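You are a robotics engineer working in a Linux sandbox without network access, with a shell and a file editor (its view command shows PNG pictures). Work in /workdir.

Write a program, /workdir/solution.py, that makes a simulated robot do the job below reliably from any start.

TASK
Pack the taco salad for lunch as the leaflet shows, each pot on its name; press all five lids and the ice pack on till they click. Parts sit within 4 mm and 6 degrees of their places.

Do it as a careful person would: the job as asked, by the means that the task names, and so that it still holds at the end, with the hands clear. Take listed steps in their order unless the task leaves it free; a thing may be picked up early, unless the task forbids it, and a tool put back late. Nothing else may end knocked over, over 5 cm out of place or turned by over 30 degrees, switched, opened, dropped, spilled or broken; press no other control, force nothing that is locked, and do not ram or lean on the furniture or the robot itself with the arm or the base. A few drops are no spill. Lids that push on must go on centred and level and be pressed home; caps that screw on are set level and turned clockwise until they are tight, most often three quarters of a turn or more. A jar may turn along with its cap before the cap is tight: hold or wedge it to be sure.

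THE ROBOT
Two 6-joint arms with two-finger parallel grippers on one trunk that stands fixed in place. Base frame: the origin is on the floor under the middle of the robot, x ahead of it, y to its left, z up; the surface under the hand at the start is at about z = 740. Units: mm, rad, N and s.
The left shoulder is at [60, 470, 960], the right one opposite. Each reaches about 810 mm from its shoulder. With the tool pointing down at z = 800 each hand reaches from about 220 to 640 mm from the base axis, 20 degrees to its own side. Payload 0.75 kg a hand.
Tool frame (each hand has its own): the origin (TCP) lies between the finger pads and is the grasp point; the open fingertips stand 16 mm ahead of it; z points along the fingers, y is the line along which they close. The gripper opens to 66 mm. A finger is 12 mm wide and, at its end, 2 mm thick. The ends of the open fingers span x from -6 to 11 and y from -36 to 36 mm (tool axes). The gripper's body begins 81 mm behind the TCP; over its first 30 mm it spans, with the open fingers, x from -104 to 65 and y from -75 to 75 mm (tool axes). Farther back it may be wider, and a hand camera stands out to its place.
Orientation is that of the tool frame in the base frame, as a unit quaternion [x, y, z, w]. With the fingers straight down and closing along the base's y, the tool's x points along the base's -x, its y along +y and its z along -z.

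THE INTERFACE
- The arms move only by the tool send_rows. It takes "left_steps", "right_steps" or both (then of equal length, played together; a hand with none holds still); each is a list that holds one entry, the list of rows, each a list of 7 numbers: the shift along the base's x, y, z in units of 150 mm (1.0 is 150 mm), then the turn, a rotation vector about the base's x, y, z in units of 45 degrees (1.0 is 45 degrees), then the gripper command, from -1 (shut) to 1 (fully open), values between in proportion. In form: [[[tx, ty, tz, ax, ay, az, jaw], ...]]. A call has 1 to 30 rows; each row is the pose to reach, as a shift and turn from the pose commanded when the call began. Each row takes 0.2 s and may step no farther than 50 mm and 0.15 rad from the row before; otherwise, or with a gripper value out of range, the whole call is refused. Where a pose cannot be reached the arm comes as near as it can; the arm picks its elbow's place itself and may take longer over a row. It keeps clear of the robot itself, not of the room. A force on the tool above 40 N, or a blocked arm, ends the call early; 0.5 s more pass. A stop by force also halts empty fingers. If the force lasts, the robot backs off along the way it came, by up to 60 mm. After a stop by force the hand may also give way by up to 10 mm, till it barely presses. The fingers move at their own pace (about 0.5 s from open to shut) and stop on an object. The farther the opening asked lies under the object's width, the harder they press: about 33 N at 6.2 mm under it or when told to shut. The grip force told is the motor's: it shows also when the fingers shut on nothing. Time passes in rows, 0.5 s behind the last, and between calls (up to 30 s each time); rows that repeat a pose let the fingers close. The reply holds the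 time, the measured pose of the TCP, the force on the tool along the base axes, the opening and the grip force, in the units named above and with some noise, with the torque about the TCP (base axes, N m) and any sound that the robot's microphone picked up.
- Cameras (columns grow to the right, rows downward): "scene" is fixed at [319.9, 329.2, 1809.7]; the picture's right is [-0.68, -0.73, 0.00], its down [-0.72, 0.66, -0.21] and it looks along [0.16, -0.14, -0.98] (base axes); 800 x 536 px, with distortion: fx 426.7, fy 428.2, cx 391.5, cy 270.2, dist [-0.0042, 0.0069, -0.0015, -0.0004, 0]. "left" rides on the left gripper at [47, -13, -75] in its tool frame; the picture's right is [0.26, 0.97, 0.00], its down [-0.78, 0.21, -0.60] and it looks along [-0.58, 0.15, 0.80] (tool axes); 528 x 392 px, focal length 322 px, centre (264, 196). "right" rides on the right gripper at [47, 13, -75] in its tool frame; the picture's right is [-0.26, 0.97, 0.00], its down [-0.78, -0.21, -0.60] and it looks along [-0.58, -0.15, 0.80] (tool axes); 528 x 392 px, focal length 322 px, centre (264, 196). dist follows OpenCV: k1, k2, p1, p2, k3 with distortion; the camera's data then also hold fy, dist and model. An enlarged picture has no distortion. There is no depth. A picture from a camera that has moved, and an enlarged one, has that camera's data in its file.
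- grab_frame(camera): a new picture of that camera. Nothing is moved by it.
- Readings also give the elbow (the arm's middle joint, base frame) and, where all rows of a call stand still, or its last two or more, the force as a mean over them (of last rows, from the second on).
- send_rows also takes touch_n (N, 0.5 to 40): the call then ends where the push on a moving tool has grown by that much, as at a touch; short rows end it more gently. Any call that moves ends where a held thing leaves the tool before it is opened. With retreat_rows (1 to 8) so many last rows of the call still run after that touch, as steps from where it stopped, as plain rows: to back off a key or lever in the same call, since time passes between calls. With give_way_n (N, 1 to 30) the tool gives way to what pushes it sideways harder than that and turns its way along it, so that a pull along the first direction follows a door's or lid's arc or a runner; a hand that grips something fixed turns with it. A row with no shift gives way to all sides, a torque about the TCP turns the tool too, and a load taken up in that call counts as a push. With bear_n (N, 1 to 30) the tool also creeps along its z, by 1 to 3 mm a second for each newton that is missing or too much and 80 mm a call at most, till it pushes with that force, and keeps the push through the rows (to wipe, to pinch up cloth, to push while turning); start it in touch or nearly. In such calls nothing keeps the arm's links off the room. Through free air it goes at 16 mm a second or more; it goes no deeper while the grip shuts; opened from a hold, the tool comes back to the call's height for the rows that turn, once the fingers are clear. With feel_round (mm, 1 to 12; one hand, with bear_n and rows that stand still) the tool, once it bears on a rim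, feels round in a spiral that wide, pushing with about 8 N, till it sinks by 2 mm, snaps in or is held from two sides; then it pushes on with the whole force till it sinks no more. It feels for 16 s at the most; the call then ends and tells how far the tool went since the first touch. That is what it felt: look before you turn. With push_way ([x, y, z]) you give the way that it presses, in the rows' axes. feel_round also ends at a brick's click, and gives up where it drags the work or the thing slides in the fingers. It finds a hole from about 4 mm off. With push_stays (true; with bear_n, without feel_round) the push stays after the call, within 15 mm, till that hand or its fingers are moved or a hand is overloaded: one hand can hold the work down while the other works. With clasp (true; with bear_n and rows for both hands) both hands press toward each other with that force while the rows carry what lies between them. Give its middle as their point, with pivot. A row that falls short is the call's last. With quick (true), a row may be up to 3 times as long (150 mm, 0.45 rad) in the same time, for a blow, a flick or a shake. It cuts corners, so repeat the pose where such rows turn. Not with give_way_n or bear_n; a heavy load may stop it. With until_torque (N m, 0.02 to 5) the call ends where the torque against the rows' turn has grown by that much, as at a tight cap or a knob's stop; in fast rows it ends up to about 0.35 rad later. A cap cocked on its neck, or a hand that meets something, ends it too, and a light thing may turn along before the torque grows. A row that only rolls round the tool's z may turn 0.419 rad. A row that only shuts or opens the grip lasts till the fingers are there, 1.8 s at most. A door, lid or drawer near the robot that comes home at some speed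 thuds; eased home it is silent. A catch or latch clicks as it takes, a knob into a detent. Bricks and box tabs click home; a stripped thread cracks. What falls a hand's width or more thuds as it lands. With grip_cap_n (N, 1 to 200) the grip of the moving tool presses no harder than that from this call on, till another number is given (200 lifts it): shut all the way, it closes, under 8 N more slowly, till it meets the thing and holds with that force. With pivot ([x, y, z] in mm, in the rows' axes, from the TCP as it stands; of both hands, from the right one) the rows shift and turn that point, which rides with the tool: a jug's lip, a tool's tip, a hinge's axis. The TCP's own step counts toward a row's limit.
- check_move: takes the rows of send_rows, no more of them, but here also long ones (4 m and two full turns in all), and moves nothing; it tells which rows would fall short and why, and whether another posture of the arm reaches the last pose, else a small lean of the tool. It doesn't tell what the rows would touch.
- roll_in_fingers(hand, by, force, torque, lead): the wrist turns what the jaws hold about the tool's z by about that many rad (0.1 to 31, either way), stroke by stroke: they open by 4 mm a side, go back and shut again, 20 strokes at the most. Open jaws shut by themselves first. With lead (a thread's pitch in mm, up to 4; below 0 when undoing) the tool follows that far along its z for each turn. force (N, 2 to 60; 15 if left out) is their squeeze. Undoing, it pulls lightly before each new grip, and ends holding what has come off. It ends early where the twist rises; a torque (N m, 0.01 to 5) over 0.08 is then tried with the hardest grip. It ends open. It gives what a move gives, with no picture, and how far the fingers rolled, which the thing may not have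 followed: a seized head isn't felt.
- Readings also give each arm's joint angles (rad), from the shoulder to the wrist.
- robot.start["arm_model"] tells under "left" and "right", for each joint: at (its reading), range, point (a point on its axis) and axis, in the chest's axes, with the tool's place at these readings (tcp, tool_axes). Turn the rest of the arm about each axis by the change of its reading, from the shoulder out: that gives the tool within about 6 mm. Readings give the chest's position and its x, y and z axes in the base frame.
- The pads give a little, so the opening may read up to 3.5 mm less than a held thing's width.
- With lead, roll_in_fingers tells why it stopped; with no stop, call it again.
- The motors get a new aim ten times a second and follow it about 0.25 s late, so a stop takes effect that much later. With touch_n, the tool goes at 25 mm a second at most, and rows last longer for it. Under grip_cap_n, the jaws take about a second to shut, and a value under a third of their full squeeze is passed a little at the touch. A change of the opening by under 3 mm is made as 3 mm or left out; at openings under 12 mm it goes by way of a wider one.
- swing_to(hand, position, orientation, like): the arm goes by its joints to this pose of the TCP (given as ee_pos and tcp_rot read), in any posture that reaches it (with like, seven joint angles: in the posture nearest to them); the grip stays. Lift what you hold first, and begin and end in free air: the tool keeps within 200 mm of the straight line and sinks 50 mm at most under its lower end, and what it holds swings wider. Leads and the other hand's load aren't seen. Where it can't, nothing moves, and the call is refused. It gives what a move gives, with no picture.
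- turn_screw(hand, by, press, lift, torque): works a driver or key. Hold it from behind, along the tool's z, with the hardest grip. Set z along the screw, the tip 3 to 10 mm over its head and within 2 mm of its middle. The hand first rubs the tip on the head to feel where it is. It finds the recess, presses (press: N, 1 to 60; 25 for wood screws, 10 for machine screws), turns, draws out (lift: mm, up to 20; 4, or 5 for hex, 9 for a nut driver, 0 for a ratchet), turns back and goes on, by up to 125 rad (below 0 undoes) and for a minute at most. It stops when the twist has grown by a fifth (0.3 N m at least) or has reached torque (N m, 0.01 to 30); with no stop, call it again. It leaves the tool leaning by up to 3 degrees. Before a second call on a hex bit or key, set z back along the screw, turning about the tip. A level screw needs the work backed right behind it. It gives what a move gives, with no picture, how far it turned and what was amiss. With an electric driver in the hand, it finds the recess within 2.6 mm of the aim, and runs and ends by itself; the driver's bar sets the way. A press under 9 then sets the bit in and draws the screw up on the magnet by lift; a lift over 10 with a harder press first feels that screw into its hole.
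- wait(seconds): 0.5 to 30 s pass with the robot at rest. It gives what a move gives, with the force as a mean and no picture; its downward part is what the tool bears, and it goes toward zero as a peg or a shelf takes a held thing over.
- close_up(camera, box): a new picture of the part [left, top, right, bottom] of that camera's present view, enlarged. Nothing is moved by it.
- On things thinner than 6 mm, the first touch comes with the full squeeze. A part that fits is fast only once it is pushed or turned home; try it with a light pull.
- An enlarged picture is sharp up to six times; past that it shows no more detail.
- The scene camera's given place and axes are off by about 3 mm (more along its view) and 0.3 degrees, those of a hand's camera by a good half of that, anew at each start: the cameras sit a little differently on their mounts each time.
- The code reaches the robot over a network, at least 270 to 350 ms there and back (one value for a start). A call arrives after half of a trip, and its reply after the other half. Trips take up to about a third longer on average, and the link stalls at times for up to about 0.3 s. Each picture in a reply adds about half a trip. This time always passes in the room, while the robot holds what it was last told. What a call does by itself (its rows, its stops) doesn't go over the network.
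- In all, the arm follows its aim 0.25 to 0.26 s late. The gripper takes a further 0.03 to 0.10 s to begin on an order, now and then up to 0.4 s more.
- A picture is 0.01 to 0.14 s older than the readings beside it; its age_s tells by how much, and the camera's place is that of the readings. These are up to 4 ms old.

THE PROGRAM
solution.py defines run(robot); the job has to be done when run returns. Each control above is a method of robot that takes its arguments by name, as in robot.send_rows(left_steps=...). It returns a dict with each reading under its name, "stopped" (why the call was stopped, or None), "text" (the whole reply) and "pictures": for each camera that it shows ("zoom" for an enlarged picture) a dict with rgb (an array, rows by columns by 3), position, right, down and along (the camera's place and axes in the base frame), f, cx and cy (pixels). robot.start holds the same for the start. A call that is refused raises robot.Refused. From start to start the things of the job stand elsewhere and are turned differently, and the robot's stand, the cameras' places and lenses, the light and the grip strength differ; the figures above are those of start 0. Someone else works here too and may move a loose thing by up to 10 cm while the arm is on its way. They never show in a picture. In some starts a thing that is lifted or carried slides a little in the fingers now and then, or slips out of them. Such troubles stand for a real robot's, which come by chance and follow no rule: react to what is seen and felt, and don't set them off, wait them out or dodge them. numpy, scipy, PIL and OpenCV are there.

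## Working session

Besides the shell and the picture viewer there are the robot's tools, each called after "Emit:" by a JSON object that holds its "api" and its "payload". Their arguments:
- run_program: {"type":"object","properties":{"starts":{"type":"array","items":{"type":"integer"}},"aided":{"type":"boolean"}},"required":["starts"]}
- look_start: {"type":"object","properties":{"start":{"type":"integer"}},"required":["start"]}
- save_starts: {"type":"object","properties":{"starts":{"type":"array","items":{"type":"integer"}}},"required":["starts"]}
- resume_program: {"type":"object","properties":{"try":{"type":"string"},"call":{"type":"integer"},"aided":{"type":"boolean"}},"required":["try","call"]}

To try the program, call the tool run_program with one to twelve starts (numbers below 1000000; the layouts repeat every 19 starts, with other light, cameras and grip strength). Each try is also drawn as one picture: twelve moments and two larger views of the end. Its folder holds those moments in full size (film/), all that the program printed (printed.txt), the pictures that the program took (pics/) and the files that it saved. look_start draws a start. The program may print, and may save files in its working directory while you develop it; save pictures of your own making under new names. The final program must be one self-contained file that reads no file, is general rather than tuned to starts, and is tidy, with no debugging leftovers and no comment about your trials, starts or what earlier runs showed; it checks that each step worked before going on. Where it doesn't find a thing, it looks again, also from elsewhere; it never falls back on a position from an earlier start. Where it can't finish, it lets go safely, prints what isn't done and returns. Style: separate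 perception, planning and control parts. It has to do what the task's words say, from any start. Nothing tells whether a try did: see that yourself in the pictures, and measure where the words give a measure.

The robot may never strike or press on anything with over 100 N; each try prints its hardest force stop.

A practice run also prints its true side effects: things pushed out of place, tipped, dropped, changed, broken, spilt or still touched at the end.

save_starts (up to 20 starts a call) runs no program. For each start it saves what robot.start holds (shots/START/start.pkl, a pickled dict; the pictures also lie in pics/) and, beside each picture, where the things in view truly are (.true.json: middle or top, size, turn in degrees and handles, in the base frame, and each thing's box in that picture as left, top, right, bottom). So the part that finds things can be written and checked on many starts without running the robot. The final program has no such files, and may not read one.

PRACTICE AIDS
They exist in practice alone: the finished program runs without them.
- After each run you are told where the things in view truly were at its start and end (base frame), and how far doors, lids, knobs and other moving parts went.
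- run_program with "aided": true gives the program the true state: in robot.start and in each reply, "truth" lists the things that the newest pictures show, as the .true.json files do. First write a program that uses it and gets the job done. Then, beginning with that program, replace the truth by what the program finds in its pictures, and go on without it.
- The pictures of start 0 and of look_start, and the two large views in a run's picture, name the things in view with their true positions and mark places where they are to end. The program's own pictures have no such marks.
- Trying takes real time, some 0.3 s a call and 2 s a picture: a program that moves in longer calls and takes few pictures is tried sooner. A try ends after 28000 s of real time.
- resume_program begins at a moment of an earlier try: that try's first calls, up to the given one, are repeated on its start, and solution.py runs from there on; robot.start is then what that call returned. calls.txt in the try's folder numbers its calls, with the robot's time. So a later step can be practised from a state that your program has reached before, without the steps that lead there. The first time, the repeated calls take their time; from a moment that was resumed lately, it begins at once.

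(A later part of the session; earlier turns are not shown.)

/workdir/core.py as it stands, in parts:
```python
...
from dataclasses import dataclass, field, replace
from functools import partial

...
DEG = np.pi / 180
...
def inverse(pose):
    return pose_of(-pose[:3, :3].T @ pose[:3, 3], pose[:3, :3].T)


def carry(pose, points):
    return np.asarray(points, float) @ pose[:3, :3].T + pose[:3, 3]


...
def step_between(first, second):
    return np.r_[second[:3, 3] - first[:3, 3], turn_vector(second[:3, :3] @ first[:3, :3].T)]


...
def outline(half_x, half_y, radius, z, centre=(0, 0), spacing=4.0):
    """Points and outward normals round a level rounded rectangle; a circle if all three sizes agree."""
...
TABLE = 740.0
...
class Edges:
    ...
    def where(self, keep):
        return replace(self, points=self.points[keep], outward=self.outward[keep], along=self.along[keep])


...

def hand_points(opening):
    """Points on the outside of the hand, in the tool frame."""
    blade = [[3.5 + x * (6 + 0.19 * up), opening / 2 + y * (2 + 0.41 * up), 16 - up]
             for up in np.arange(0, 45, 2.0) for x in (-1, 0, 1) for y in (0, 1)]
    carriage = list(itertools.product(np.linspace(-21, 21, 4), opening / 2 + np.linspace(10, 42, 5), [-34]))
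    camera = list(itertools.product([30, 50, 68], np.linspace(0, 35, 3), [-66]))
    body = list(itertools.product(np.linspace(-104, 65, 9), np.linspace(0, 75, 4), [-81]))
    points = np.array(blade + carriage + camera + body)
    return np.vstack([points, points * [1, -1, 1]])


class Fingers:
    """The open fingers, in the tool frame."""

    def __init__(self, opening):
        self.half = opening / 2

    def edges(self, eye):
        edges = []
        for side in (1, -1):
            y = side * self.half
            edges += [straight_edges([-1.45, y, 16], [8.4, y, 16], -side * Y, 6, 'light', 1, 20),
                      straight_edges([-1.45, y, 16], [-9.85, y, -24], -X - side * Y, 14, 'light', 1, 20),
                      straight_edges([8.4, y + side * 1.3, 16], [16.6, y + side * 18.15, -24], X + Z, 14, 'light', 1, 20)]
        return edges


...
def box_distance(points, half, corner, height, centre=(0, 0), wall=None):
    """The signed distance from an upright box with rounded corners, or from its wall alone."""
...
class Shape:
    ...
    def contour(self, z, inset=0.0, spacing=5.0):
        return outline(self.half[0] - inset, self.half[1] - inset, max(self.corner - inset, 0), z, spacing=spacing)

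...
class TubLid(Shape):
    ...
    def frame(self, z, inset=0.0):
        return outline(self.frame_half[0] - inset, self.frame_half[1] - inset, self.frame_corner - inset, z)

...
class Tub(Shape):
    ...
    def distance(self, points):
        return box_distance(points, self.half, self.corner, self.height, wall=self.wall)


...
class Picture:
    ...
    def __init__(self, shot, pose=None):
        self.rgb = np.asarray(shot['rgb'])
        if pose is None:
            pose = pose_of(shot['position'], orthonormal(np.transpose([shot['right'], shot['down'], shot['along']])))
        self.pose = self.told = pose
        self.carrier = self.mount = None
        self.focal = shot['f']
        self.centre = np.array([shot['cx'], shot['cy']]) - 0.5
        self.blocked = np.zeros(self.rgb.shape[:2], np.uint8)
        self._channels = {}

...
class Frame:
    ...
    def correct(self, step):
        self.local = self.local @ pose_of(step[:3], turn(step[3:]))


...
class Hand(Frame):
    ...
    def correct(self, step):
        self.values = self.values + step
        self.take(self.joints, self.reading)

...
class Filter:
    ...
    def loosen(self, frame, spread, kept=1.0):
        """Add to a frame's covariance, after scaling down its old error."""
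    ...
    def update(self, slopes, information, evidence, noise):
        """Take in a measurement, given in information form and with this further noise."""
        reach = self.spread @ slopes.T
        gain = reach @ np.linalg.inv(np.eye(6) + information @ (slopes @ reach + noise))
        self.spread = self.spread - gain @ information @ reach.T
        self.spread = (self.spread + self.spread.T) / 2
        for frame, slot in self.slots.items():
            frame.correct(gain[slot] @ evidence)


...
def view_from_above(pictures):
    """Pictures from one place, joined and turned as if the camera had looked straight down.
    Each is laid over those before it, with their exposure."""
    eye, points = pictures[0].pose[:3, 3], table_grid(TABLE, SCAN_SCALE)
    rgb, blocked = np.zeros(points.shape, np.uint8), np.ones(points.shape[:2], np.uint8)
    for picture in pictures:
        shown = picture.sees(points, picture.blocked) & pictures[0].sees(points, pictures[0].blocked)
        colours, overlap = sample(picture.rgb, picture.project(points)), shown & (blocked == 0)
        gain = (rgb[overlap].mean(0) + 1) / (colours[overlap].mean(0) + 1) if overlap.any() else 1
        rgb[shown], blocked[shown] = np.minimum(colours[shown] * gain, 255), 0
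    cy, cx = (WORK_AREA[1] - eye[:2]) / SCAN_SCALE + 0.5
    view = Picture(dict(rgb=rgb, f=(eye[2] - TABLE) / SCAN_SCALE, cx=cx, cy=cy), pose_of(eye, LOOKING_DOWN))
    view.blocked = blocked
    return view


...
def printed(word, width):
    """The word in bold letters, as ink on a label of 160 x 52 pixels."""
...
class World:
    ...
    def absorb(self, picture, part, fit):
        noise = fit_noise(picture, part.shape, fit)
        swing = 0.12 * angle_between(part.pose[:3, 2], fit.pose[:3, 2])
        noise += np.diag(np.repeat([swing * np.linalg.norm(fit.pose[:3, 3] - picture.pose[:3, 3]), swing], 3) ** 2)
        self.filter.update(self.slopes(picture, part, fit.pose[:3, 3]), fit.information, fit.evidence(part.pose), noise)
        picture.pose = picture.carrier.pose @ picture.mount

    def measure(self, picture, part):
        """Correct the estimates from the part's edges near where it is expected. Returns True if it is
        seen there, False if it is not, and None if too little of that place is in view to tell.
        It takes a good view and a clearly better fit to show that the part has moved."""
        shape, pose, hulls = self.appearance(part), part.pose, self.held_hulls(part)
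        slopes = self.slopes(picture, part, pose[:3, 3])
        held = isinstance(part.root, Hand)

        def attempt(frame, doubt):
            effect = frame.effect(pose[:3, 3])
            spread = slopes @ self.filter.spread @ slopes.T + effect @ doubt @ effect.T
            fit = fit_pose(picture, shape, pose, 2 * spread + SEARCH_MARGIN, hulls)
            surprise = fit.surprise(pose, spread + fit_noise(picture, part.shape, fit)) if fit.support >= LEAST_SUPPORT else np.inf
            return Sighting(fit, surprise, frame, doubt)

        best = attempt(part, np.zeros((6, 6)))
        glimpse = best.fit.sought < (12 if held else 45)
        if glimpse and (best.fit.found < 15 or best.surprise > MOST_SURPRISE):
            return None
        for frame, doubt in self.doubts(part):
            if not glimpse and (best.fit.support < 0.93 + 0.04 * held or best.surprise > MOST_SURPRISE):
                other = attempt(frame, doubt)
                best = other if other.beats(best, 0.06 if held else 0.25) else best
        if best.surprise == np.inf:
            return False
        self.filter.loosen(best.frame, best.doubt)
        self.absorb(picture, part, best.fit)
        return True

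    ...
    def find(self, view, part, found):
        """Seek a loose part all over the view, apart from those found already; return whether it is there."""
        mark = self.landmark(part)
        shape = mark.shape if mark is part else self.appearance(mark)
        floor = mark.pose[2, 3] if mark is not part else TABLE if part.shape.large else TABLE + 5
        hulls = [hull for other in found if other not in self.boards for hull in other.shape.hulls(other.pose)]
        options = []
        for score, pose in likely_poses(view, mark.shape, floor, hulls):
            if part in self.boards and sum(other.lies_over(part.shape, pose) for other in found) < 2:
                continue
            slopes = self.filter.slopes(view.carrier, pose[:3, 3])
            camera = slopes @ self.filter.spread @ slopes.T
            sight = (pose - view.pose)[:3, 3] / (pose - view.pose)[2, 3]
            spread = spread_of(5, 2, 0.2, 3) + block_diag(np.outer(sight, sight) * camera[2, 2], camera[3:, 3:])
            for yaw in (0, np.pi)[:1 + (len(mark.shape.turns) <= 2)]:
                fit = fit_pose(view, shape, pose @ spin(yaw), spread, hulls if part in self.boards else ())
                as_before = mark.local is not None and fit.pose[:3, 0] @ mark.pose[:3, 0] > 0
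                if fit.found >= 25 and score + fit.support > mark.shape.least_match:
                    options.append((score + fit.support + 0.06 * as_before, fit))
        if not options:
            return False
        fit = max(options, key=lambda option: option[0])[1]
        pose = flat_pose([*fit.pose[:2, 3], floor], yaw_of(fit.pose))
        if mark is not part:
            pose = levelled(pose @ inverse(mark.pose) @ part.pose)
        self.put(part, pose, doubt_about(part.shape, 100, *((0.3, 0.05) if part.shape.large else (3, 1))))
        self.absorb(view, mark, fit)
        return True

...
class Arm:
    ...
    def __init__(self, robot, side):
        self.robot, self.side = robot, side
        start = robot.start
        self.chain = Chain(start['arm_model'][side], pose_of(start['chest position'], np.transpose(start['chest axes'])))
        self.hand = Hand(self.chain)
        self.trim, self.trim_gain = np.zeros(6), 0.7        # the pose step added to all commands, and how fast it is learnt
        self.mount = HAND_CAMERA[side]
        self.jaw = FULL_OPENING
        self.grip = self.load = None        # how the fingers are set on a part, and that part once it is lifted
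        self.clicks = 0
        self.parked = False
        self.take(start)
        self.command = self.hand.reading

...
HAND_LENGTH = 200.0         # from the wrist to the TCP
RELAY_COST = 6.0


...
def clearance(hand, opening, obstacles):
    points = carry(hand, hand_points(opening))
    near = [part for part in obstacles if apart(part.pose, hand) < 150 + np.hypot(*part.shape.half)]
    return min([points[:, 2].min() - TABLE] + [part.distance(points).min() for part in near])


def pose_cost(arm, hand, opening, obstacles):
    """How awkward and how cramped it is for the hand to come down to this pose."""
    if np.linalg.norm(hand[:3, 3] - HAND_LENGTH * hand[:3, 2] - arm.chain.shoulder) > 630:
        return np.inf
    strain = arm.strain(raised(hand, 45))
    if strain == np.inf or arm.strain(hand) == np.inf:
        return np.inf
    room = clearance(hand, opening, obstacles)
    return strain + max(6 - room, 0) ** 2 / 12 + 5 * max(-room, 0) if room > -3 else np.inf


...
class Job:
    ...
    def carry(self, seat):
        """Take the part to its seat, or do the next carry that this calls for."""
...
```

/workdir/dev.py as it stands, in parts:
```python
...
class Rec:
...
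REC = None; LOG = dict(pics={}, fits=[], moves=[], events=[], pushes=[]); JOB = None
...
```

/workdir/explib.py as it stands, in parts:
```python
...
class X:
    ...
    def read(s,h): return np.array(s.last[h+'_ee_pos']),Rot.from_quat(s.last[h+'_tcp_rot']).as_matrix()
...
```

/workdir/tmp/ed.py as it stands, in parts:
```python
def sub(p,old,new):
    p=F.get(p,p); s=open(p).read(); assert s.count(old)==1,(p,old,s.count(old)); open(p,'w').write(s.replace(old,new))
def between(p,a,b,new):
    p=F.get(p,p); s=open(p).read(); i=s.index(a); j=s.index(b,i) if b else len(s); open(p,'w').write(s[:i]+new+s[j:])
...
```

```bash
cd /workdir; cat dev.py exp1.py pr.sh r v.py mock.py tmp/ed.py off.py
```

```text
# ---------------- development logging (not part of the final program)
import pickle, time, traceback, sys, os
np.set_printoptions(suppress=True, linewidth=220, precision=1, sign=' ')
def fmt(step): return np.r_[step[:3], step[3:] / DEG]
def pf(p): return f'[{p[0,3]:.1f} {p[1,3]:.1f} {p[2,3]:.1f} y{yaw_of(p)/DEG:.0f} t{tilt_of(p)/DEG:.1f}]'
class Rec:
    def __init__(s, robot): s.r, s.n, s.log, s.start, s.Refused, s.t, s.truth = robot, 0, [], robot.start, robot.Refused, 0, robot.start.get('truth')
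    def __getattr__(s, name):
        def call(**kw):
            r = s.last = getattr(s.r, name)(**kw); s.n += 1; s.t = r.get('time', s.t); s.truth = r.get('truth') or s.truth
            extra = [l for l in r['text'].split('\n') if any(w in l.lower() for w in ('sound', 'heard', 'click', 'thud', 'stopped', 'reach'))]
            if extra: print(f'   #{s.n} TEXT', ' | '.join(extra)[:300])
            return r
        return call
REC = None; LOG = dict(pics={}, fits=[], moves=[], events=[], pushes=[]); JOB = None
def to_plain(shape):
    if isinstance(shape, Group): return ('Group', [(to_plain(s), p) for s, p in shape.members], [(to_plain(s), p) for s, p in shape.bystanders])
    return (type(shape).__name__, dict(vars(shape)))
def keep(picture):
    if not hasattr(picture, 'tag'):
        picture.tag = REC.n; big = picture.rgb.shape[1] > 600
        LOG['pics'][REC.n] = dict(jpg=cv2.imencode('.jpg', picture.rgb, [1, 93 if big else 97, cv2.IMWRITE_JPEG_SAMPLING_FACTOR, cv2.IMWRITE_JPEG_SAMPLING_FACTOR_444])[1], pose=picture.pose, f=picture.focal, c=picture.centre, blocked=cv2.imencode('.png', picture.blocked)[1], state=getattr(picture, 'state', None))
_fit = fit_pose; LAST = []; NAME = ['']
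def fit_pose(picture, shape, guess, spread, hulls=(), margin=1.5):
    f = _fit(picture, shape, guess, spread, hulls, margin); keep(picture); LAST.append(f)
    LOG['fits'].append((picture.tag, NAME[0], pickle.dumps(to_plain(shape)), guess, spread, list(hulls), f.pose, f.found, f.sought, picture.pose))
    return f
def traced(cls, name):
    def deco(show):
        f = getattr(cls, name); setattr(cls, name, lambda self, *a, **k: show(f, self, *a, **k))
    return deco
def ident(fr): return None if fr is None else JOB.world.everything.index(fr) if isinstance(fr, Part) else 'scene' if fr is JOB.world.scene else 'left' if fr is JOB.arms[0].hand else 'right'
USED = []
@traced(World, 'absorb')
def _(f, s, picture, part, fit):
    USED.append(fit); LOG['events'].append(('see', picture.tag, ident(picture.carrier), getattr(picture, 'state', None), picture.pose, ident(part), part.pose, fit.pose, fit.information, fit.pull, fit.found, fit.sought)); f(s, picture, part, fit)
@traced(World, 'put')
def _(f, s, part, pose, spread, base=None):
    f(s, part, pose, spread, base); LOG['events'].append(('put', REC.n, ident(part), ident(base), part.local, spread))
@traced(World, 'jostle')
def _(f, s, part):
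    f(s, part); LOG['events'].append(('jostle', REC.n, ident(part)))
@traced(World, 'measure')
def _(f, s, picture, part):
    LAST.clear(); USED.clear(); NAME[0] = part.name; p0 = part.pose; r = f(s, picture, part)
    k = [i for i, x in enumerate(LAST) if USED and x is USED[0]]
    print(f'   #{picture.tag} see {part.name}{"(held)" if isinstance(part.root, Hand) else ""} {r}', ' '.join(('*' if i in k else '') + f'{x.found}/{x.sought}' for i, x in enumerate(LAST)), fmt(step_between(p0, USED[0].pose)) if USED else '', '->', pf(part.pose)); return r
@traced(World, 'find')
def _(f, s, view, part, found):
    LAST.clear(); USED.clear(); NAME[0] = part.name; keep(view); r = f(s, view, part, found)
    print(f'   #{view.tag} find {part.name} {r}', (f'{USED[0].found}/{USED[0].sought} ' + pf(part.pose)) if r else ' '.join(f'{x.found}/{x.sought}' for x in LAST)); return r
@traced(World, 'photograph')
def _(f, s, arm):
    p = f(s, arm); p.state = dict(side=arm.side, joints=arm.joints, reading=arm.hand.reading, mount=arm.mount, opening=arm.opening, load=arm.load and arm.load.name); return p
@traced(Arm, 'follow')
def _(f, s, path, free=True):
    e = dict(n=REC.n, side=s.side, start=s.joints, path=np.array(path), free=free, load=s.load and s.load.name, trim=s.trim.copy(), before=s.command); s.sent = []
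    f(s, path, free); e.update(end=s.joints, sent=[s.chain.solve(c) for c in s.sent], force=s.force); LOG['moves'].append(e)
@traced(Arm, 'play')
def _(f, s, commands, **o):
    s.sent = commands; f(s, commands, **o)
@traced(Arm, 'line')
def _(f, s, goal, pace=15.0, free=True):
    f(s, goal, pace, free); e = step_between(goal, s.pose)
    if pace in (4, 10): print(f'  #{REC.n} {s.side[0]} {"set" if free else "low"} z {s.pose[2,3]:.1f} err', fmt(e), 'F', s.force)
@traced(Arm, 'push')
def _(f, s, over, force):
    q = s.joints; f(s, over, force); LOG['pushes'].append((REC.n, s.side, force, q, s.joints, s.chain.solve(s.command), s.force)); print(f'  #{REC.n} {s.side[0]} push {force} off', fmt(step_between(over, s.pose)), 'F', s.force)
@traced(Arm, 'set_jaw')
def _(f, s, opening, squeeze=200):
    n = REC.n; f(s, opening, squeeze)
    if REC.n > n and opening == 0: print(f'  #{REC.n} {s.side[0]} shut -> {s.opening}')
_pc = plan_carry
def plan_carry(arms, seat, *a):
    t = time.process_time(); plan, stop = _pc(arms, seat, *a); h = plan.part.pose @ plan.grip.hand
    print(f' PLAN {plan.part.name} {pf(plan.part.pose)} {plan.arm.side} cost {plan.cost:.1f} lean {np.arccos(-plan.grip.hand[2,2])/DEG:.0f} pt {plan.grip.handle.point} head {np.arctan2(-h[1,0],-h[0,0])/DEG:.0f} stop {not stop and pf(plan.target)} cpu {time.process_time()-t:.1f}')
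    return plan, stop
_tp = plan_tub_place
def plan_tub_place(arms, tub, obstacles, bounds):
    p = _tp(arms, tub, obstacles, bounds); print(f' TUB {pf(tub.pose)} ->', p is not None and pf(p)); return p
_mf = Seat.misfit.fget
def _misfit(s):
    m = _mf(s); print(f'  #{REC.n} MISFIT {sys._getframe(1).f_code.co_name} {s.part.name} side {m[0]:.1f} height {m[1]:.1f} turn {m[2]/DEG:.1f}'); return m
Seat.misfit = property(_misfit)
class _P(pickle.Pickler):
    def persistent_id(s, o): return 'robot' if o is REC else o.__name__ if isinstance(o, type) and globals().get(o.__name__) is o else None
class _U(pickle.Unpickler):
    def persistent_load(s, k): return REC if k == 'robot' else globals()[k]
STOP = lambda job: False
@traced(Job, 'next_step')
def _(f, s):
    _P(open(f'ck{REC.n}.pkl', 'wb')).dump(s); step = None if STOP(s) else f(s)
    if step: print(f'STEP #{REC.n} t {REC.t:.0f}', getattr(step, 'func', step).__name__, *[a.part.name for a in getattr(step, 'args', [])], flush=True)
    return step
RESUME = None
def dev_run(robot, body=None):
    global REC, JOB
    REC = Rec(robot); t0 = time.time()
    try:
        if RESUME:
            JOB = _U(open(f'/workdir/runs/{RESUME[0]}/ck{RESUME[1]}.pkl', 'rb')).load(); REC.n = RESUME[1]
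        else:
            JOB = Job(REC); JOB.start()
        (body or Job.work)(JOB); JOB.finish()
    except Exception: traceback.print_exc(file=sys.stdout)
    print('END calls', REC.n, 'sim', REC.t, 'real', round(time.time() - t0), 'cpu', round(time.process_time()), 'troubles', JOB.troubles)
    LOG['start'] = {k: v for k, v in robot.start.items() if k != 'pictures'}; pickle.dump(LOG, open('log.pkl', 'wb'))
def run(robot): dev_run(robot)
MOST_TROUBLES = 6
#!/bin/bash
# compact view of a run's prints: ./pr.sh RUN [from-pattern]
sed -n "/${2:-.}/,\$p" /workdir/runs/$1*/printed.txt | grep -v " set z" | cut -c1-${3:-170} | awk '/ low z/{buf[n++]=$0; next} {for(i=(n>2?n-2:0);i<n;i++)print buf[i]; n=0; print}'
#!/bin/bash
cd /workdir; cat src/*.py > core.py; PYTHONPATH=/workdir:$PYTHONPATH python3 "$@"
"view logged hand pictures with fit overlays: ./r v.py RUN n1 n2 ... [cols=3] [k=1]"
from off import *
import core
def unplain(p):
    if p[0]=='Group': return Group([(unplain(s),q) for s,q in p[1]],[(unplain(s),q) for s,q in p[2]])
    s=object.__new__(getattr(core,p[0])); s.__dict__.update(p[1]); return s
def loadlog(run): return pickle.load(open(rundir(run)+'/log.pkl','rb'))
def getpic(d,n):
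    e=d['pics'][n]; p=Picture(dict(rgb=cv2.imdecode(e['jpg'],1),f=e['f'],cx=e['c'][0]+.5,cy=e['c'][1]+.5),e['pose']); p.blocked=cv2.imdecode(e['blocked'],0); return p
def fits(d,n): return [dict(name=f[1],shape=unplain(pickle.loads(f[2])),guess=f[3],spread=f[4],hulls=f[5],pose=f[6],found=f[7],sought=f[8]) for f in d['fits'] if f[0]==n]
def loadscan(path):
    e=pickle.load(open(path,'rb')); p=Picture(dict(rgb=cv2.imdecode(e['png'],1),f=e['f'],cx=e['c'][0]+.5,cy=e['c'][1]+.5),e['pose']); p.blocked=cv2.imdecode(e['blocked'],0); return p
if __name__=='__main__':
    o=dict(a.split('=') for a in sys.argv[2:] if '=' in a); d=loadlog(sys.argv[1]); ims=[]
    for n in [int(a) for a in sys.argv[2:] if '=' not in a]:
        p=getpic(d,n); F=fits(d,n); last={f['name']:f for f in sorted(F,key=lambda f:f['found']/max(f['sought'],1))}
        ims.append((str(n),draw(p,[] if o.get('raw') else [(f['shape'],f[o.get('w','pose')]) for f in last.values()],float(o.get('k',1)),mask=not o.get('raw'))))
    sheet(ims,int(o.get('cols',3)))
"ideal kinematic mock (no pictures): ./r mock.py LAYOUTS... ; checks logic, reach and planning"
import sys,pickle,json,io,contextlib,traceback,time
exec(open('/workdir/core.py').read())
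np.set_printoptions(suppress=True,precision=1,linewidth=200)
class Refused(Exception): pass
class Mock:
    Refused=Refused
    def __init__(s,lay):
        s.start=pickle.load(open(f'/workdir/shots/{lay}/start.pkl','rb')); s.T=json.load(open(f'/workdir/shots/{lay}/pics/000_scene.true.json'))['things']; s.n=0; s.rows=0; s.worst={}
    def reply(s,arm,pose,text=''):
        q=np.zeros(7); j=arm.chain.solve(pose); q[JOINTS]=j; h=arm.side; w=max(arm.jaw,arm.grip.handle.width if arm.grip else 0)
        return {f'{h}_ee_pos':pose[:3,3],f'{h}_tcp_rot':Rotation.from_matrix(pose[:3,:3]).as_quat(),f'{h}_joint angles':q,f'{h}_gripper_width':w,f'{h}_force':[0,0,0],'text':text,'stopped':None}
    def swing_to(s,hand,position,orientation,like): return s.reply(s.job.arms[hand=='right'],pose_of(position,Rotation.from_quat(orientation).as_matrix()))
    def send_rows(s,**k):
        arm=s.job.arms['right_steps' in k]; rows=k[arm.side+'_steps'][0]; s.n+=1; s.rows+=len(rows); assert len(rows)<=30
        for r in rows:
            p=nudged(arm.command,np.array(r[:6])*np.repeat([150,45*DEG],3)); j=arm.chain.solve(p)
            if j is None or np.any(np.clip(j,*arm.chain.limits.T)!=j): s.worst['unreach '+s.step]=-1
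            pts=carry(p,hand_points(arm.jaw))
            if np.any((pts[:,0]<176)&(pts[:,2]<860)): s.worst['stand '+s.step]=-1
            if arm.load: pts=np.vstack([pts,*arm.load.shape.hulls(p@arm.load.local)]) if s.flying else pts
            for o in s.job.world.parts:
                if apart(o.pose,p)<260 and not(arm.grip and arm.load is None) and arm.jaw+(arm.load is not None)>0:
                    d=o.distance(pts).min()
                    if d<(10 if s.flying else 0) and not ('pot lid' in s.step and 'pot' in o.name and d>-7): key=f'{s.step}/{o.name}'+'*'*s.flying; s.worst[key]=min(s.worst.get(key,99),round(float(d),1))
        return s.reply(arm,p,'snap' if s.force>20 else '')
    force=0; flying=False; step=''
def survey(job):
    w=job.world
    if w.tub.local is not None: return
    T=job.robot.T; tp=lambda t:flat_pose([*t['centre'][:2],t['centre'][2]-t['size'][2]/2],t['yaw']*DEG); get=lambda n:[tp(t) for t in T if t['name']==n]
    for p in w.everything:
        n={'tub':'salad tub','holder':'pot holder','fork':'travel fork','beans pot':'bean pot'}.get(p.name,p.name)
        L=get(n)[w.lids.index(p):] if p in w.lids else [tp(t) for t in T if t['name']=='prep board' and t['size'][0]==2*p.shape.half[0]] if p in w.boards else get(n)
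        if L: w.put(p,L[0],np.eye(6))
        else: print('no truth',p.name); w.put(p,flat_pose([350+60*len(w.parts)%200,-200,747]),np.eye(6))
    job.bounds=known_table(w.parts)
Job.survey=survey; World.photograph=lambda s,a:None; World.measure=lambda s,p,q:True; find_mount=lambda a:None; label_scores=lambda p,h:np.eye(4)
Chain.lead=lambda s,j,d:np.zeros(6)
def lower(s,goal,stride=5.): s.line(raised(goal,0 if stride==8 else 3),pace=4); return 0 if stride==8 else 3
def push(s,over,force): s.robot.force=force; s.play([s.command]); s.robot.force=0
Arm.lower=lower; Arm.push=push
_t=Arm.travel
def travel(s,g): s.robot.flying=True; _t(s,g); s.robot.flying=False
Arm.travel=travel
_pc=plan_carry
def plan_carry(arms,seat,*a):
    plan,stop=_pc(arms,seat,*a); print(f'{plan.part.name[:2]}:{plan.arm.side[0].upper()}{np.arccos(-plan.grip.hand[2,2])/DEG:.0f}{"p" if plan.grip.handle.width<7 else ""}({plan.cost:.0f}){"" if stop else ">"}',end=' '); return plan,stop
_n=Job.next_step
def next_step(s):
    st=_n(s); s.robot.step=st and getattr(st,'func',st).__name__[:5]+''.join(' '+a.part.name for a in getattr(st,'args',[])) or ''; return st
Job.next_step=next_step; MOST_TROUBLES=1
if __name__=='__main__':
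  for lay in sys.argv[1:]:
    m=Mock(lay); m.job=job=Job(m); print(lay,end=' '); t=time.time()
    try: job.start(); job.work(); job.finish()
    except Exception: traceback.print_exc()
    print('   tub',job.world.tub.pose[:2,3],round(yaw_of(job.world.tub.pose)/DEG),'calls',m.n,'rows',m.rows,m.worst,round(time.time()-t),flush=True)
def sub(p,old,new):
    p=F.get(p,p); s=open(p).read(); assert s.count(old)==1,(p,old,s.count(old)); open(p,'w').write(s.replace(old,new))
def between(p,a,b,new):
    p=F.get(p,p); s=open(p).read(); i=s.index(a); j=s.index(b,i) if b else len(s); open(p,'w').write(s[:i]+new+s[j:])
import glob
F={f.split('/')[-1][:2]:f for f in glob.glob('/workdir/src/*.py')}
"offline use of core.py on logged pictures"
import pickle,glob,re,json,time,sys
from core import *
from sheet import sheet
np.set_printoptions(suppress=True,linewidth=200,precision=2,sign=' ')
class Fake:
    def __init__(s,start): s.start=start
def rundir(run): return (glob.glob(f'/workdir/runs/{run}') or glob.glob(f'/workdir/runs/{run[:3]}_start{run[4:]}') or glob.glob(f'/workdir/runs/{run}*'))[0]
def loadrun(run):
    d=pickle.load(open(rundir(run)+'/log.pkl','rb')); rb=Fake(d['start'])
    return d,{h:Arm(rb,h) for h in('left','right')}
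def shots(d,pat):
    return [(e['tag'],k,p,e['state']) for e in d['log'] for k,p in e['r'].get('pictures',{}).items() if re.fullmatch(pat,e['tag'])]
def handpic(arm,shot,state):
    arm.take(state); pic=Picture(shot,arm.pose@arm.mount)
    pic.blocked=pic.mask_of([carry(arm.pose,h) for h in finger_hulls(arm.opening)],1.0); return pic
def truths(layout): return json.load(open(f'/workdir/shots/{layout}/pics/000_scene.true.json'))['things']
def tpose(t): return flat_pose([*t['centre'][:2],t['foot_top_z'][0]],t['yaw']*DEG)
def truth(layout,name): return [tpose(t) for t in truths(layout) if t['name']==name]
def draw(pic,items,k=1.5,mask=True):
    im=cv2.resize(pic.rgb,None,fx=k,fy=k,interpolation=cv2.INTER_CUBIC)
    if mask:
        cs,_=cv2.findContours(cv2.resize(pic.blocked,None,fx=k,fy=k,interpolation=cv2.INTER_NEAREST),cv2.RETR_LIST,cv2.CHAIN_APPROX_NONE); cv2.drawContours(im,cs,-1,(0,255,0),1)
    for shape,pose in items:
        for e in shape.edges(carry(inverse(pose),pic.pose[:3,3])):
            for u in pic.project(carry(pose,e.points)):
                u=((u+.5)*k-.5).round().astype(int)
                if 0<=u[0]<im.shape[1]-1 and 0<=u[1]<im.shape[0]-1: im[u[1]:u[1]+2,u[0]:u[0]+2]=(255,0,255)
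    return im
def fmt(step): return np.r_[step[:3],step[3:]/DEG]
from scipy.optimize import least_squares
def tune(shape,names,views,rounds=3,common=None):
    """views: [pic,pose,spread,hulls]; names: attr or attr[i]. common: spread of a step shared by all views"""
    def get(n): return eval('s.'+n,dict(s=shape))
    def put(n,v):
        if '[' in n: a,i=n[:-1].split('['); t=list(getattr(shape,a)); t[int(i)]=v; setattr(shape,a,tuple(t))
        else: setattr(shape,n,v)
    for rd in range(rounds):
        H=np.eye(len(names))*.3; g=np.zeros(len(names)); rs=[]
        for pic,T,S,hulls in views:
            f=fit_pose(pic,shape,T,S,hulls)
            if f.support<.5 or f.sought<25: continue
            mask=pic.mask_of(hulls,1.5); offs=np.arange(-3,3.1,.25); resp,sl=edge_responses(pic,shape,f.pose,mask,offs)
            k=resp.argmax(1); r=offs[k]; w=(resp.max(1)>.7)/(1+(r/1.)**2)**2; rs.append(abs(r[w>0]))
            eye=carry(inverse(f.pose),pic.pose[:3,3]); pts=lambda:np.vstack([e.points for e in shape.edges(eye)])
            P0=pts(); W=carry(f.pose,P0); seen=pic.shows(pic.project(W),mask)&((W-pic.pose[:3,3])@pic.pose[:3,2]>20); J=[]
            for n in names:
                v=get(n); put(n,v+1e-5); P1=pts(); put(n,v)
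                J.append((((P1-P0)/1e-5@f.pose[:3,:3].T)[seen]*sl[:,:3]).sum(1) if P1.shape==P0.shape else 0*r)
            J=np.array(J).T; K=np.linalg.inv(S); A=sl.T@(sl*w[:,None])+K; B=J.T@(sl*w[:,None]); gp=sl.T@(w*r)+K@step_between(f.pose,T)
            H+=J.T@(J*w[:,None])-B@np.linalg.solve(A,B.T); g+=J.T@(w*r)-B@np.linalg.solve(A,gp)
        dx=np.linalg.solve(H,g)
        for n,e in zip(names,dx): put(n,get(n)+e)
        print({n:round(float(get(n)),2) for n in names},len(rs),'mean px',np.concatenate(rs).mean().round(3))
    print('sd',np.sqrt(np.diag(np.linalg.inv(H))))
```

```bash
cd /workdir; cat > tmp/e1.py <<'EOF'
exec(open('tmp/ed.py').read())
# dev: trace to a file, short summary on stdout
sub('dev.py',"""    REC = Rec(robot); t0 = time.time()
""","""    REC = Rec(robot); t0 = time.time(); out = sys.stdout; sys.stdout = open('trace.txt', 'w', buffering=1)
""")
sub('dev.py',"""    LOG['start'] =""","""    sys.stdout = out
    lines = [l.strip()[:130] for l in open('trace.txt') if l.startswith(('Trouble', 'The ', 'Not ', 'END', 'Traceback'))]
    print('\\n'.join(lines if len(lines) < 9 else lines[:4] + ['...'] + lines[-4:]))
    LOG['start'] =""")
sub('pr.sh','''/workdir/runs/$1*/printed.txt''','''$(ls /workdir/runs/$1*/trace.txt /workdir/runs/$1*/printed.txt 2>/dev/null | sort -r | head -1)''')
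# A
sub('35',"""            frame.correct(gain[slot] @ evidence)""","""            if frame.local is not None:
                frame.correct(gain[slot] @ evidence)""")
# B
between('20','def hand_points(opening):','class Fingers:','''def hand_boxes(opening):
    """The fingers' carriage, the camera and the body, in the tool frame: half sizes, front face and middle."""
    return [((21, opening / 2 + 42), -34, (0, 0)), ((19, 35), -66, (49, 0)), ((84.5, 75), -81, (-19.5, 0))]


@cache
def hand_points(opening):
    """Points on the outside of the hand, in the tool frame."""
    blades = [[3.5 + x * (6 + 0.19 * up), side * (opening / 2 + y * (2 + 0.41 * up)), 16 - up]
              for up in np.arange(0, 45, 2.0) for x in (-1, 0, 1) for y in (0, 1) for side in (1, -1)]
    return np.vstack([blades, *(outline(*half, 3, z, middle, 12)[0] for half, z, middle in hand_boxes(opening))])


''')
sub('10','from functools import partial','from functools import cache, partial')
sub('20',"""        return box_distance(points, self.half, self.corner, self.height, wall=self.wall)
""","""        \"\"\"Within the wall, what counts is the depth under the rim.\"\"\"
        distance = box_distance(points, self.half, self.corner, self.height, wall=self.wall)
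        return np.where(distance < 0, points[..., 2] - self.height, distance)
""")
sub('60',"""    return min([points[:, 2].min() - TABLE] + [part.distance(points).min() for part in near])
""","""    gaps = [points[:, 2] - TABLE] + [part.distance(points) for part in near]
    for rim in [carry(inverse(hand) @ part.pose, TUB_RIM) for part in near if isinstance(part.shape, Tub)]:
        gaps += [box_distance(rim, half, 0, z, middle) for half, z, middle in hand_boxes(opening)]
    return np.concatenate(gaps).min()
""")
sub('60',"RELAY_COST = 6.0\n","RELAY_COST, MISHAP_COST = 6.0, 8.0\nTUB_RIM = Tub().contour(Tub.height, Tub.wall / 2, 8)[0]\n")
sub('60',"""    room = clearance(hand, opening, obstacles)
    return strain +""","""    strain += MISHAP_COST * sum(np.linalg.norm(step_between(hand, pose) / np.repeat([25, 20 * DEG], 3)) < 1 for pose in arm.mishaps)
    room = clearance(hand, opening, obstacles)
    return strain +""")
sub('50',"        self.clicks = 0\n","        self.mishaps = []                   # poses at which the hand did not get on\n        self.clicks = 0\n")
# C
sub('30',"        self.carrier = self.mount = None\n","        self.carrier = self.mount = None\n        self.rough = False          # whether it is good for finding things alone, not for refining their poses\n")
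sub('40',"    view.blocked = blocked\n","    view.blocked, view.rough = blocked, True\n")
sub('45',"""        self.filter.loosen(best.frame, best.doubt)
        self.absorb(picture, part, best.fit)
""","""        if best.doubt.any() or not picture.rough:
            self.filter.loosen(best.frame, best.doubt)
            self.absorb(picture, part, best.fit)
""")
sub('45',"""        options = []
        for score""","""        loose = [other for other in found if other.base is None and not other.shape.large]
        options = []
        for score""")
sub('45',"for other in found) < 2:","for other in loose) < 2:")
EOF
python3 tmp/e1.py; python3 --version; for s in 20 31 26 23 35 29 27 28 37; do echo "== $s"; ./pr.sh 019_start$s "carry fork" 150 | sed '/carry tub lid/,$d' | grep -v " low z\| push\|TEXT"; done
```

```text
Python 3.13.15
== 20
STEP #583 t 1226 carry fork
 PLAN fork [442.0 -61.5 745.0 y90 t0.4] left cost 13.4 lean 30 pt (-8, 0, 7) head -90 stop False cpu 10.3
   #589 see fork True *116/131 118/131 119/131 [-0.8  0.4  5.5  1.3  0.4 -0.1] -> [441.3 -60.5 749.3 y90 t1.1]
   #592 see fork True *98/101 [ 0.3 -0.5 -1.9  0.  -0.1 -0.1] -> [441.5 -61.0 747.9 y90 t1.1]
  #602 l shut -> 11.1
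   #604 see fork(held) True *55/62 56/60 56/62 [ 1.1 -0.1 -1.6 -0.4 -0.4  0.4] -> [444.5 -60.4 771.2 y90 t0.8]
   #609 see fork(held) True *55/61 57/60 57/63 [-0.   0.5 -1.1  0.3  0.   0.2] -> [302.8 129.0 852.9 y-177 t0.4]
   #609 see holder True *99/127 100/128 [ 0.1  0.3 -1.1 -0.1  0.4 -0.2] -> [454.7 135.5 774.6 y-178 t0.2]
   #612 see fork(held) True 53/60 55/60 *59/63 [ 5.9  0.7 -1.7 -0.4  1.1  0.4] -> [458.3 135.0 821.4 y-178 t1.4]
   #612 see holder True *72/87 72/87 [ 0.1  1.5 -0.1 -0.7 -0.1 -0.2] -> [454.7 136.3 774.5 y-178 t0.2]
   #622 see fork(held) True *59/63 59/63 58/62 [ 0.5  0.1 -2.2  0.1  0.6 -0.4] -> [453.6 135.4 801.4 y-178 t0.6]
  #622 MISFIT insert fork side 0.9 height -3.0 turn 0.5
STEP #627 t 1332 inspect fork
   #629 see holder True *274/336 276/336 [ 0.5 -0.7  2.  -0.2  0.   0.2] -> [455.3 135.8 774.6 y-178 t0.3]
   #629 see fork True *109/122 108/122 109/119 [-2.2 -1.1  3.   2.5  2.  -1.4] -> [453.4 133.8 802.2 y-179 t2.1]
  #629 MISFIT inspect fork side 2.1 height -1.2 turn 2.6
== 31
STEP #535 t 1102 carry fork
 PLAN fork [345.0 -97.3 744.9 y80 t0.0] left cost 10.5 lean 18 pt (-8, 0, 7) head -100 stop False cpu 15.4
   #541 see fork True *130/131 [ 1.4  1.5  1.6  0.6  1.   0.2] -> [345.3 -97.2 744.8 y80 t0.7]
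   #544 see fork True *97/97 [ 0.6 -0.1 -0.1  0.6 -0.1 -0. ] -> [345.5 -97.3 744.6 y80 t1.0]
  #552 l shut -> 11.2
   #554 see fork(held) True *56/56 [ 0.6  0.1 -0.2  0.1 -0.1 -0. ] -> [346.9 -97.5 772.1 y80 t0.5]
   #559 see fork(held) True *56/56 [-0.   0.3 -0.5  0.1 -0.1  0.1] -> [329.5 -16.9 854.3 y-159 t0.1]
   #559 see holder True *80/107 81/107 [ 1.7  0.7  0.7 -0.1  0.1  0.4] -> [468.6 36.7 773.5 y-159 t0.2]
   #562 see fork(held) True *57/57 [ 0.3  0.2 -0.3  0.1  0.1  0.2] -> [467.0 37.0 821.4 y-159 t0.0]
   #562 see holder True *67/82 66/82 [ 0.2  1.   1.1 -0.6 -0.1 -0.2] -> [468.7 37.2 773.5 y-159 t0.2]
   #571 see fork(held) True *56/58 56/58 57/58 [ 0.5  0.2  0.  -0.   0.1 -0.1] -> [468.3 36.5 801.4 y-159 t0.3]
  #571 MISFIT insert fork side 0.7 height -2.1 turn 0.2
STEP #576 t 1204 inspect fork
   #578 see holder True *247/320 242/320 [ 0.9  1.3  0.  -0.4  0.1  0.1] -> [469.5 38.3 773.5 y-159 t0.2]
   #578 see fork True *106/111 [ 1.2 -0.9  1.4  0.9  2.3 -1. ] -> [470.0 36.5 802.2 y-160 t1.2]
  #578 MISFIT inspect fork side 2.1 height -0.5 turn 1.6
== 26
STEP #472 t 1012 carry fork
 PLAN fork [321.5 -222.0 745.1 y-91 t0.6] right cost 6.2 lean 0 pt (-8, 0, 7) head 89 stop False cpu 0.1
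   #474 see fork True *131/131 [ 0.2  1.1  2.5 -1.   1.2  0. ] -> [321.3 -221.2 747.0 y-91 t1.3]
   #477 see fork True *103/103 [ 0.5  0.7 -0.5 -0.6 -0.1 -0.1] -> [321.4 -221.1 746.9 y-91 t1.4]
  #482 r shut -> 11.0
   #484 see fork(held) True *54/54 [ 0.2  0.4 -0.1  0.  -0.1 -0. ] -> [321.4 -221.2 769.7 y-92 t1.5]
   #488 see fork(held) True *54/54 [-0.   0.1  0.2 -0.   0.  -0. ] -> [343.7 -113.9 855.2 y-89 t0.1]
   #488 see holder True *108/133 107/133 [-0.3 -0.6  0.6  0.2 -0.3 -0.1] -> [342.3 -3.5 774.3 y-90 t0.1]
   #491 see fork(held) True *54/54 [-0.   0.2  0.1  0.   0.  -0.1] -> [343.0 -4.2 822.8 y-90 t0.0]
   #491 see holder True *50/60 49/60 [ 0.1  1.  -0.1  0.1  0.4 -0.4] -> [342.4 -3.2 774.3 y-90 t0.2]
   #498 see fork(held) True *53/54 [-0.1  0.   0.4 -0.2  0.   0.1] -> [342.8 -3.4 803.9 y-89 t0.2]
  #498 MISFIT insert fork side 0.9 height -0.4 turn 0.3
STEP #503 t 1076 inspect fork
   #505 see holder True *292/309 [ 0.1 -0.5 -0.3  0.3 -0.3  0.4] -> [342.3 -3.8 774.3 y-89 t0.2]
   #505 see fork True *116/123 [ 0.2  0.8  1.8 -2.2  0.4 -1.4] -> [342.6 -3.6 804.5 y-90 t1.6]
  #505 MISFIT inspect fork side 1.2 height 1.2 turn 2.0
== 23
STEP #474 t 982 carry fork
 PLAN fork [303.5 -154.6 745.1 y120 t0.6] right cost 7.7 lean 6 pt (-8, 0, 7) head -60 stop False cpu 0.1
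   #477 see fork True *129/130 [ 0.7  1.3  1.3  1.4 -1.6 -0.4] -> [303.4 -154.2 745.8 y120 t1.9]
   #480 see fork True *101/101 [ 0.8 -0.9 -0.3 -0.2  0.4 -0.2] -> [303.7 -154.4 745.5 y120 t1.5]
  #486 r shut -> 11.2
   #488 see fork(held) True *55/55 [-0.2 -0.4  0.  -0.2 -0.  -0.1] -> [305.1 -152.6 770.7 y119 t1.5]
   #493 see fork(held) True *56/56 [-0.2 -0.5  0.6 -0.5  0.1 -0.1] -> [330.5 -69.4 855.1 y-87 t0.2]
   #493 see holder True *104/135 104/135 [ 0.7 -0.2 -0.4 -0.1 -0.3 -0.1] -> [323.2 47.4 773.4 y-87 t0.1]
   #496 see fork(held) True *56/56 [-0.  -0.1 -0.  -0.   0.   0. ] -> [323.7 45.7 819.2 y-87 t0.4]
   #496 see holder True *49/60 47/60 [ 0.6  0.2 -0.8 -0.1  0.2 -0.1] -> [323.5 47.5 773.3 y-87 t0.1]
   #506 see fork(held) True *55/55 [ 0.   0.   0.3 -0.2  0.   0.4] -> [324.8 47.3 810.3 y-87 t0.6]
  #506 MISFIT insert fork side 1.6 height 7.3 turn 0.6
   #508 see fork(held) True *54/54 [ 0.   0.   0.2 -0.1  0.   0.3] -> [324.3 47.6 821.2 y-87 t0.5]
   #508 see holder True *49/67 50/67 [-1.3  0.6 -0.2 -0.2  0.4 -0.1] -> [322.5 48.0 773.3 y-87 t0.1]
   #520 see fork(held) True *55/55 [-0.1 -0.   0.5 -0.1  0.   0.2] -> [323.2 47.7 802.3 y-87 t0.2]
  #520 MISFIT insert fork side 0.9 height -1.0 turn 0.2
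STEP #525 t 1089 inspect fork
   #527 see holder True *288/310 288/310 [ 0.5 -0.2 -0.8  0.1 -0.   0.2] -> [322.8 47.7 773.3 y-87 t0.1]
   #527 see fork True *107/122 114/123 122/123 [-1.   0.7  3.5 -1.9  1.4 -1.2] -> [323.2 48.5 803.4 y-88 t1.4]
  #527 MISFIT inspect fork side 1.7 height 0.9 turn 1.6
== 35
STEP #455 t 987 carry fork
 PLAN fork [313.4 -162.0 745.0 y-86 t0.3] right cost 6.8 lean 6 pt (-8, 0, 7) head 94 stop False cpu 0.1
   #457 see fork True *130/131 [ 0.   0.6  1.  -0.8  0.5  0.2] -> [313.2 -161.8 745.9 y-86 t0.7]
   #460 see fork True *102/102 [-0.3  1.  -2.1 -0.2 -0.7  0.1] -> [313.2 -161.8 744.9 y-86 t0.5]
  #465 r shut -> 11.0
   #467 see fork(held) True *58/60 57/60 57/60 [ 0.2  0.7 -1.   0.4 -0.1 -0.1] -> [313.9 -161.3 769.2 y-86 t0.2]
   #471 see fork(held) True *57/58 [ 0.  -0.  -0.2 -0.1  0.  -0. ] -> [321.1 -85.8 855.5 y-88 t0.1]
   #471 see holder True *106/131 105/131 [-0.2 -0.2  0.4  0.2 -0.3 -0.1] -> [316.9 37.7 773.0 y-88 t0.2]
   #474 see fork(held) True *58/60 58/60 58/60 [ 0.   0.3 -0.1 -0.2 -0.   0.1] -> [315.6 37.5 822.1 y-88 t0.2]
   #474 see holder True *48/63 48/63 [ 0.   0.2 -0.5 -0.2  0.2 -0. ] -> [316.9 37.7 773.0 y-88 t0.2]
   #486 see fork(held) True 55/59 *58/58 [-0.3  0.5  1.2 -2.   0.2 -0.4] -> [316.8 37.0 802.6 y-89 t1.9]
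  #486 MISFIT insert fork side 0.3 height 0.8 turn 2.1
STEP #491 t 1060 inspect fork
   #493 see holder True *290/319 290/319 [-0.5 -0.3  1.5  0.1  0.1  0.3] -> [316.6 37.6 773.0 y-88 t0.2]
   #493 see fork True *82/122 81/122 90/122 [ 0.  -1.3  2.1 -1.3  0.9 -1.1] -> [317.0 36.7 802.7 y-89 t3.1]
  #493 MISFIT inspect fork side 0.4 height 1.6 turn 3.5
== 29
STEP #485 t 1028 carry fork
 PLAN fork [298.2 -121.8 745.3 y97 t1.0] right cost 8.9 lean 12 pt (-8, 0, 7) head 97 stop False cpu 10.8
   #487 see fork True *131/131 [ 0.3  0.9  0.2 -1.   0.2 -0.1] -> [298.2 -121.6 745.9 y97 t1.3]
   #490 see fork True *100/104 [-0.2  1.3 -1.8  0.2 -0.4  0.1] -> [298.1 -121.5 745.0 y97 t1.1]
  #495 r shut -> 11.2
   #497 see fork(held) True *64/65 [ 0.2  0.8 -0.1  0.9 -0.3  0.3] -> [298.3 -122.0 770.2 y97 t1.0]
   #502 see fork(held) True 62/65 *65/65 [ 0.7 -0.4 -0.7 -0.5 -0.6  0.2] -> [271.0 51.6 854.1 y-4 t0.8]
   #502 see holder True *93/119 93/119 [ 0.7  0.  -0.7 -0.  -0.3 -0. ] -> [380.1 42.4 773.7 y-5 t0.1]
   #505 see fork(held) True *66/66 [ 0.5 -0.2 -0.8 -0.1  0.3 -0.1] -> [381.0 42.6 822.5 y-5 t0.5]
   #505 see holder True *75/89 74/90 [ 0.4  0.3  0.3  0.3 -0.1 -0.4] -> [380.3 42.5 773.7 y-5 t0.1]
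   #515 see fork(held) True *68/68 [ 0.7 -0.2 -0.4 -0.3  0.1 -0.2] -> [380.7 41.3 801.8 y-5 t0.3]
  #515 MISFIT insert fork side 1.2 height -1.9 turn 0.4
STEP #520 t 1115 inspect fork
   #522 see holder True *262/308 264/308 [-0.7 -1.2 -1.2 -0.1 -0.2  0.2] -> [379.6 41.5 773.7 y-5 t0.1]
   #522 see fork True *96/117 96/117 92/119 [-1.4  2.5  0.4 -1.3  1.   0.1] -> [378.9 42.4 802.2 y-5 t1.2]
  #522 MISFIT inspect fork side 1.8 height -0.9 turn 1.4
== 27
STEP #516 t 1102 carry fork
 PLAN fork [372.0 -115.6 745.2 y95 t1.0] right cost 14.1 lean 24 pt (-8, 0, 7) head 94 stop False cpu 13.0
   #519 see fork True *131/131 [-0.6  0.  -0.3 -1.   0.3 -0.2] -> [371.9 -115.6 745.1 y95 t1.2]
   #522 see fork True *96/100 [-1.1 -0.6 -1.3 -0.5  0.  -0.3] -> [371.8 -115.8 744.1 y95 t1.4]
  #527 r shut -> 11.2
   #529 see fork(held) True 62/66 64/66 *69/69 [ 0.2  5.1 -0.8 -0.1 -0.7 -0.1] -> [372.7 -111.6 767.9 y95 t0.7]
   #534 see fork(held) True *67/68 [ 0.9 -0.3 -0.6 -1.2 -0.1  0. ] -> [278.5 46.5 854.1 y7 t0.7]
   #534 see holder True *77/105 77/105 [ 0.6 -0.  -0.2  0.1 -0.1  0.1] -> [420.0 64.7 773.0 y7 t0.2]
   #537 see fork(held) True *68/70 [ 0.6 -0.1 -1.1  0.2 -0.1  0. ] -> [421.8 64.6 825.8 y7 t0.4]
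   #537 see holder True *78/94 77/94 [ 0.7 -0.3  0.4  0.2 -0.6  0.2] -> [420.1 64.5 773.0 y7 t0.2]
   #544 see fork(held) True *68/70 [ 0.6 -0.1 -1.  -0.6  0.1  0.1] -> [421.4 65.0 800.7 y7 t0.1]
  #544 MISFIT insert fork side 0.6 height -2.2 turn 0.3
STEP #549 t 1188 inspect fork
   #551 see holder True *306/335 305/335 [ 0.  -1.4 -1.2  0.3 -0.1  0.7] -> [420.0 63.0 773.0 y8 t0.2]
   #551 see fork True *95/123 94/122 89/124 [-3.6 -0.7  0.9 -1.8  0.8  0.7] -> [419.5 63.7 800.1 y8 t1.2]
  #551 MISFIT inspect fork side 1.4 height -2.2 turn 1.4
== 28
STEP #537 t 1123 carry fork
 PLAN fork [281.1 8.3 744.9 y66 t0.5] left cost 9.6 lean 0 pt (-8, 0, 7) head 66 stop False cpu 16.5
   #543 see fork True *130/131 [-0.4  1.3  0.6 -0.7 -0.2 -0. ] -> [281.0 9.0 746.1 y66 t0.1]
   #546 see fork True *108/108 [-0.6 -0.1 -1.  -0.2 -0.1 -0.2] -> [281.0 8.8 745.6 y65 t0.2]
  #551 l shut -> 11.2
   #553 see fork(held) True *63/64 [-0.2  0.6 -0.6  0.3  0.1 -0.1] -> [280.1 9.8 770.3 y65 t0.2]
   #559 see fork(held) True *57/64 58/64 59/65 [-0.4 -0.3 -1.7 -0.3  0.5  0.1] -> [441.7 185.8 855.1 y-175 t0.1]
   #559 see holder True *108/137 108/137 [ 1.  -1.2  0.4 -0.1 -0.2  0.4] -> [350.3 178.1 774.3 y-175 t0.0]
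   #562 see fork(held) True *63/64 [-0.6 -0.2 -1.2 -0.2  0.4  0. ] -> [349.5 177.3 823.6 y-175 t0.3]
   #562 see holder True *79/85 79/85 [ 0.5 -0.5  0.  -0.1  0.2  0.2] -> [350.5 177.8 774.3 y-175 t0.0]
   #571 see fork(held) True 39/62 *59/61 59/60 [ 1.1  0.1  2.6  1.  -2.5  0.7] -> [351.4 177.0 805.8 y-175 t2.6]
  #571 MISFIT insert fork side 2.0 height 3.1 turn 2.7
STEP #576 t 1233 inspect fork
   #579 see holder True *298/324 298/324 [ 0.4 -1.   0.  -0.1 -0.3 -0.1] -> [350.6 177.1 774.3 y-175 t0.0]
   #579 see fork True *110/125 110/125 120/125 [ 1.5  0.9  2.5  1.1  0.7 -0.1] -> [353.1 176.7 807.0 y-175 t2.3]
  #579 MISFIT inspect fork side 3.4 height 4.0 turn 2.4
== 37
STEP #589 t 1224 carry fork
 PLAN fork [436.1 23.4 745.7 y93 t1.3] left cost 4.1 lean 0 pt (-8, 0, 7) head 93 stop False cpu 0.0
   #592 see fork True *113/113 [-0.7 -1.5  0.  -1.3  1.2 -0.6] -> [436.0 22.8 744.7 y93 t2.2]
   #595 see fork True *92/103 94/103 106/106 [-1.   0.1  0.6 -1.9 -0.3 -0.7] -> [435.8 22.9 745.3 y93 t2.8]
  #605 l shut -> 11.0
   #607 see fork(held) True *61/62 [-0.3 -0.3  0.2 -1.2 -0.4 -0.5] -> [436.6 22.0 771.7 y92 t3.7]
   #612 see fork(held) True *56/62 56/62 56/62 [ 0.   0.1  0.9  0.2  0.1  0. ] -> [508.9 248.6 853.4 y-77 t0.3]
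   #612 see holder True *108/129 108/129 [-0.2 -0.6 -0.4 -0.   0.1  0.1] -> [530.7 157.7 774.2 y-77 t0.1]
   #615 see fork(held) True *62/62 [ 0.   0.1  0.2  0.3  0.1  0. ] -> [530.9 156.4 822.0 y-77 t0.2]
   #615 see holder True *66/78 66/78 [ 0.3  0.3  0.1  0.4 -0.1  0. ] -> [530.9 157.8 774.2 y-76 t0.1]
   #626 see fork(held) True *59/61 55/61 60/60 [ 0.   0.2  0.3  0.  -0.   0.3] -> [531.8 156.5 802.8 y-76 t0.1]
  #626 MISFIT insert fork side 0.8 height -1.3 turn 0.3
STEP #631 t 1316 inspect fork
   #633 see holder True *288/312 288/312 [-0.1 -0.  -0.6  0.1 -0.   0.2] -> [530.7 157.7 774.2 y-76 t0.1]
   #633 see fork True *78/124 77/123 93/120 [ 0.8 -0.7 -0.5  0.7  0.3  0.2] -> [531.9 156.1 803.1 y-76 t0.3]
  #633 MISFIT inspect fork side 1.1 height -0.9 turn 0.4
```

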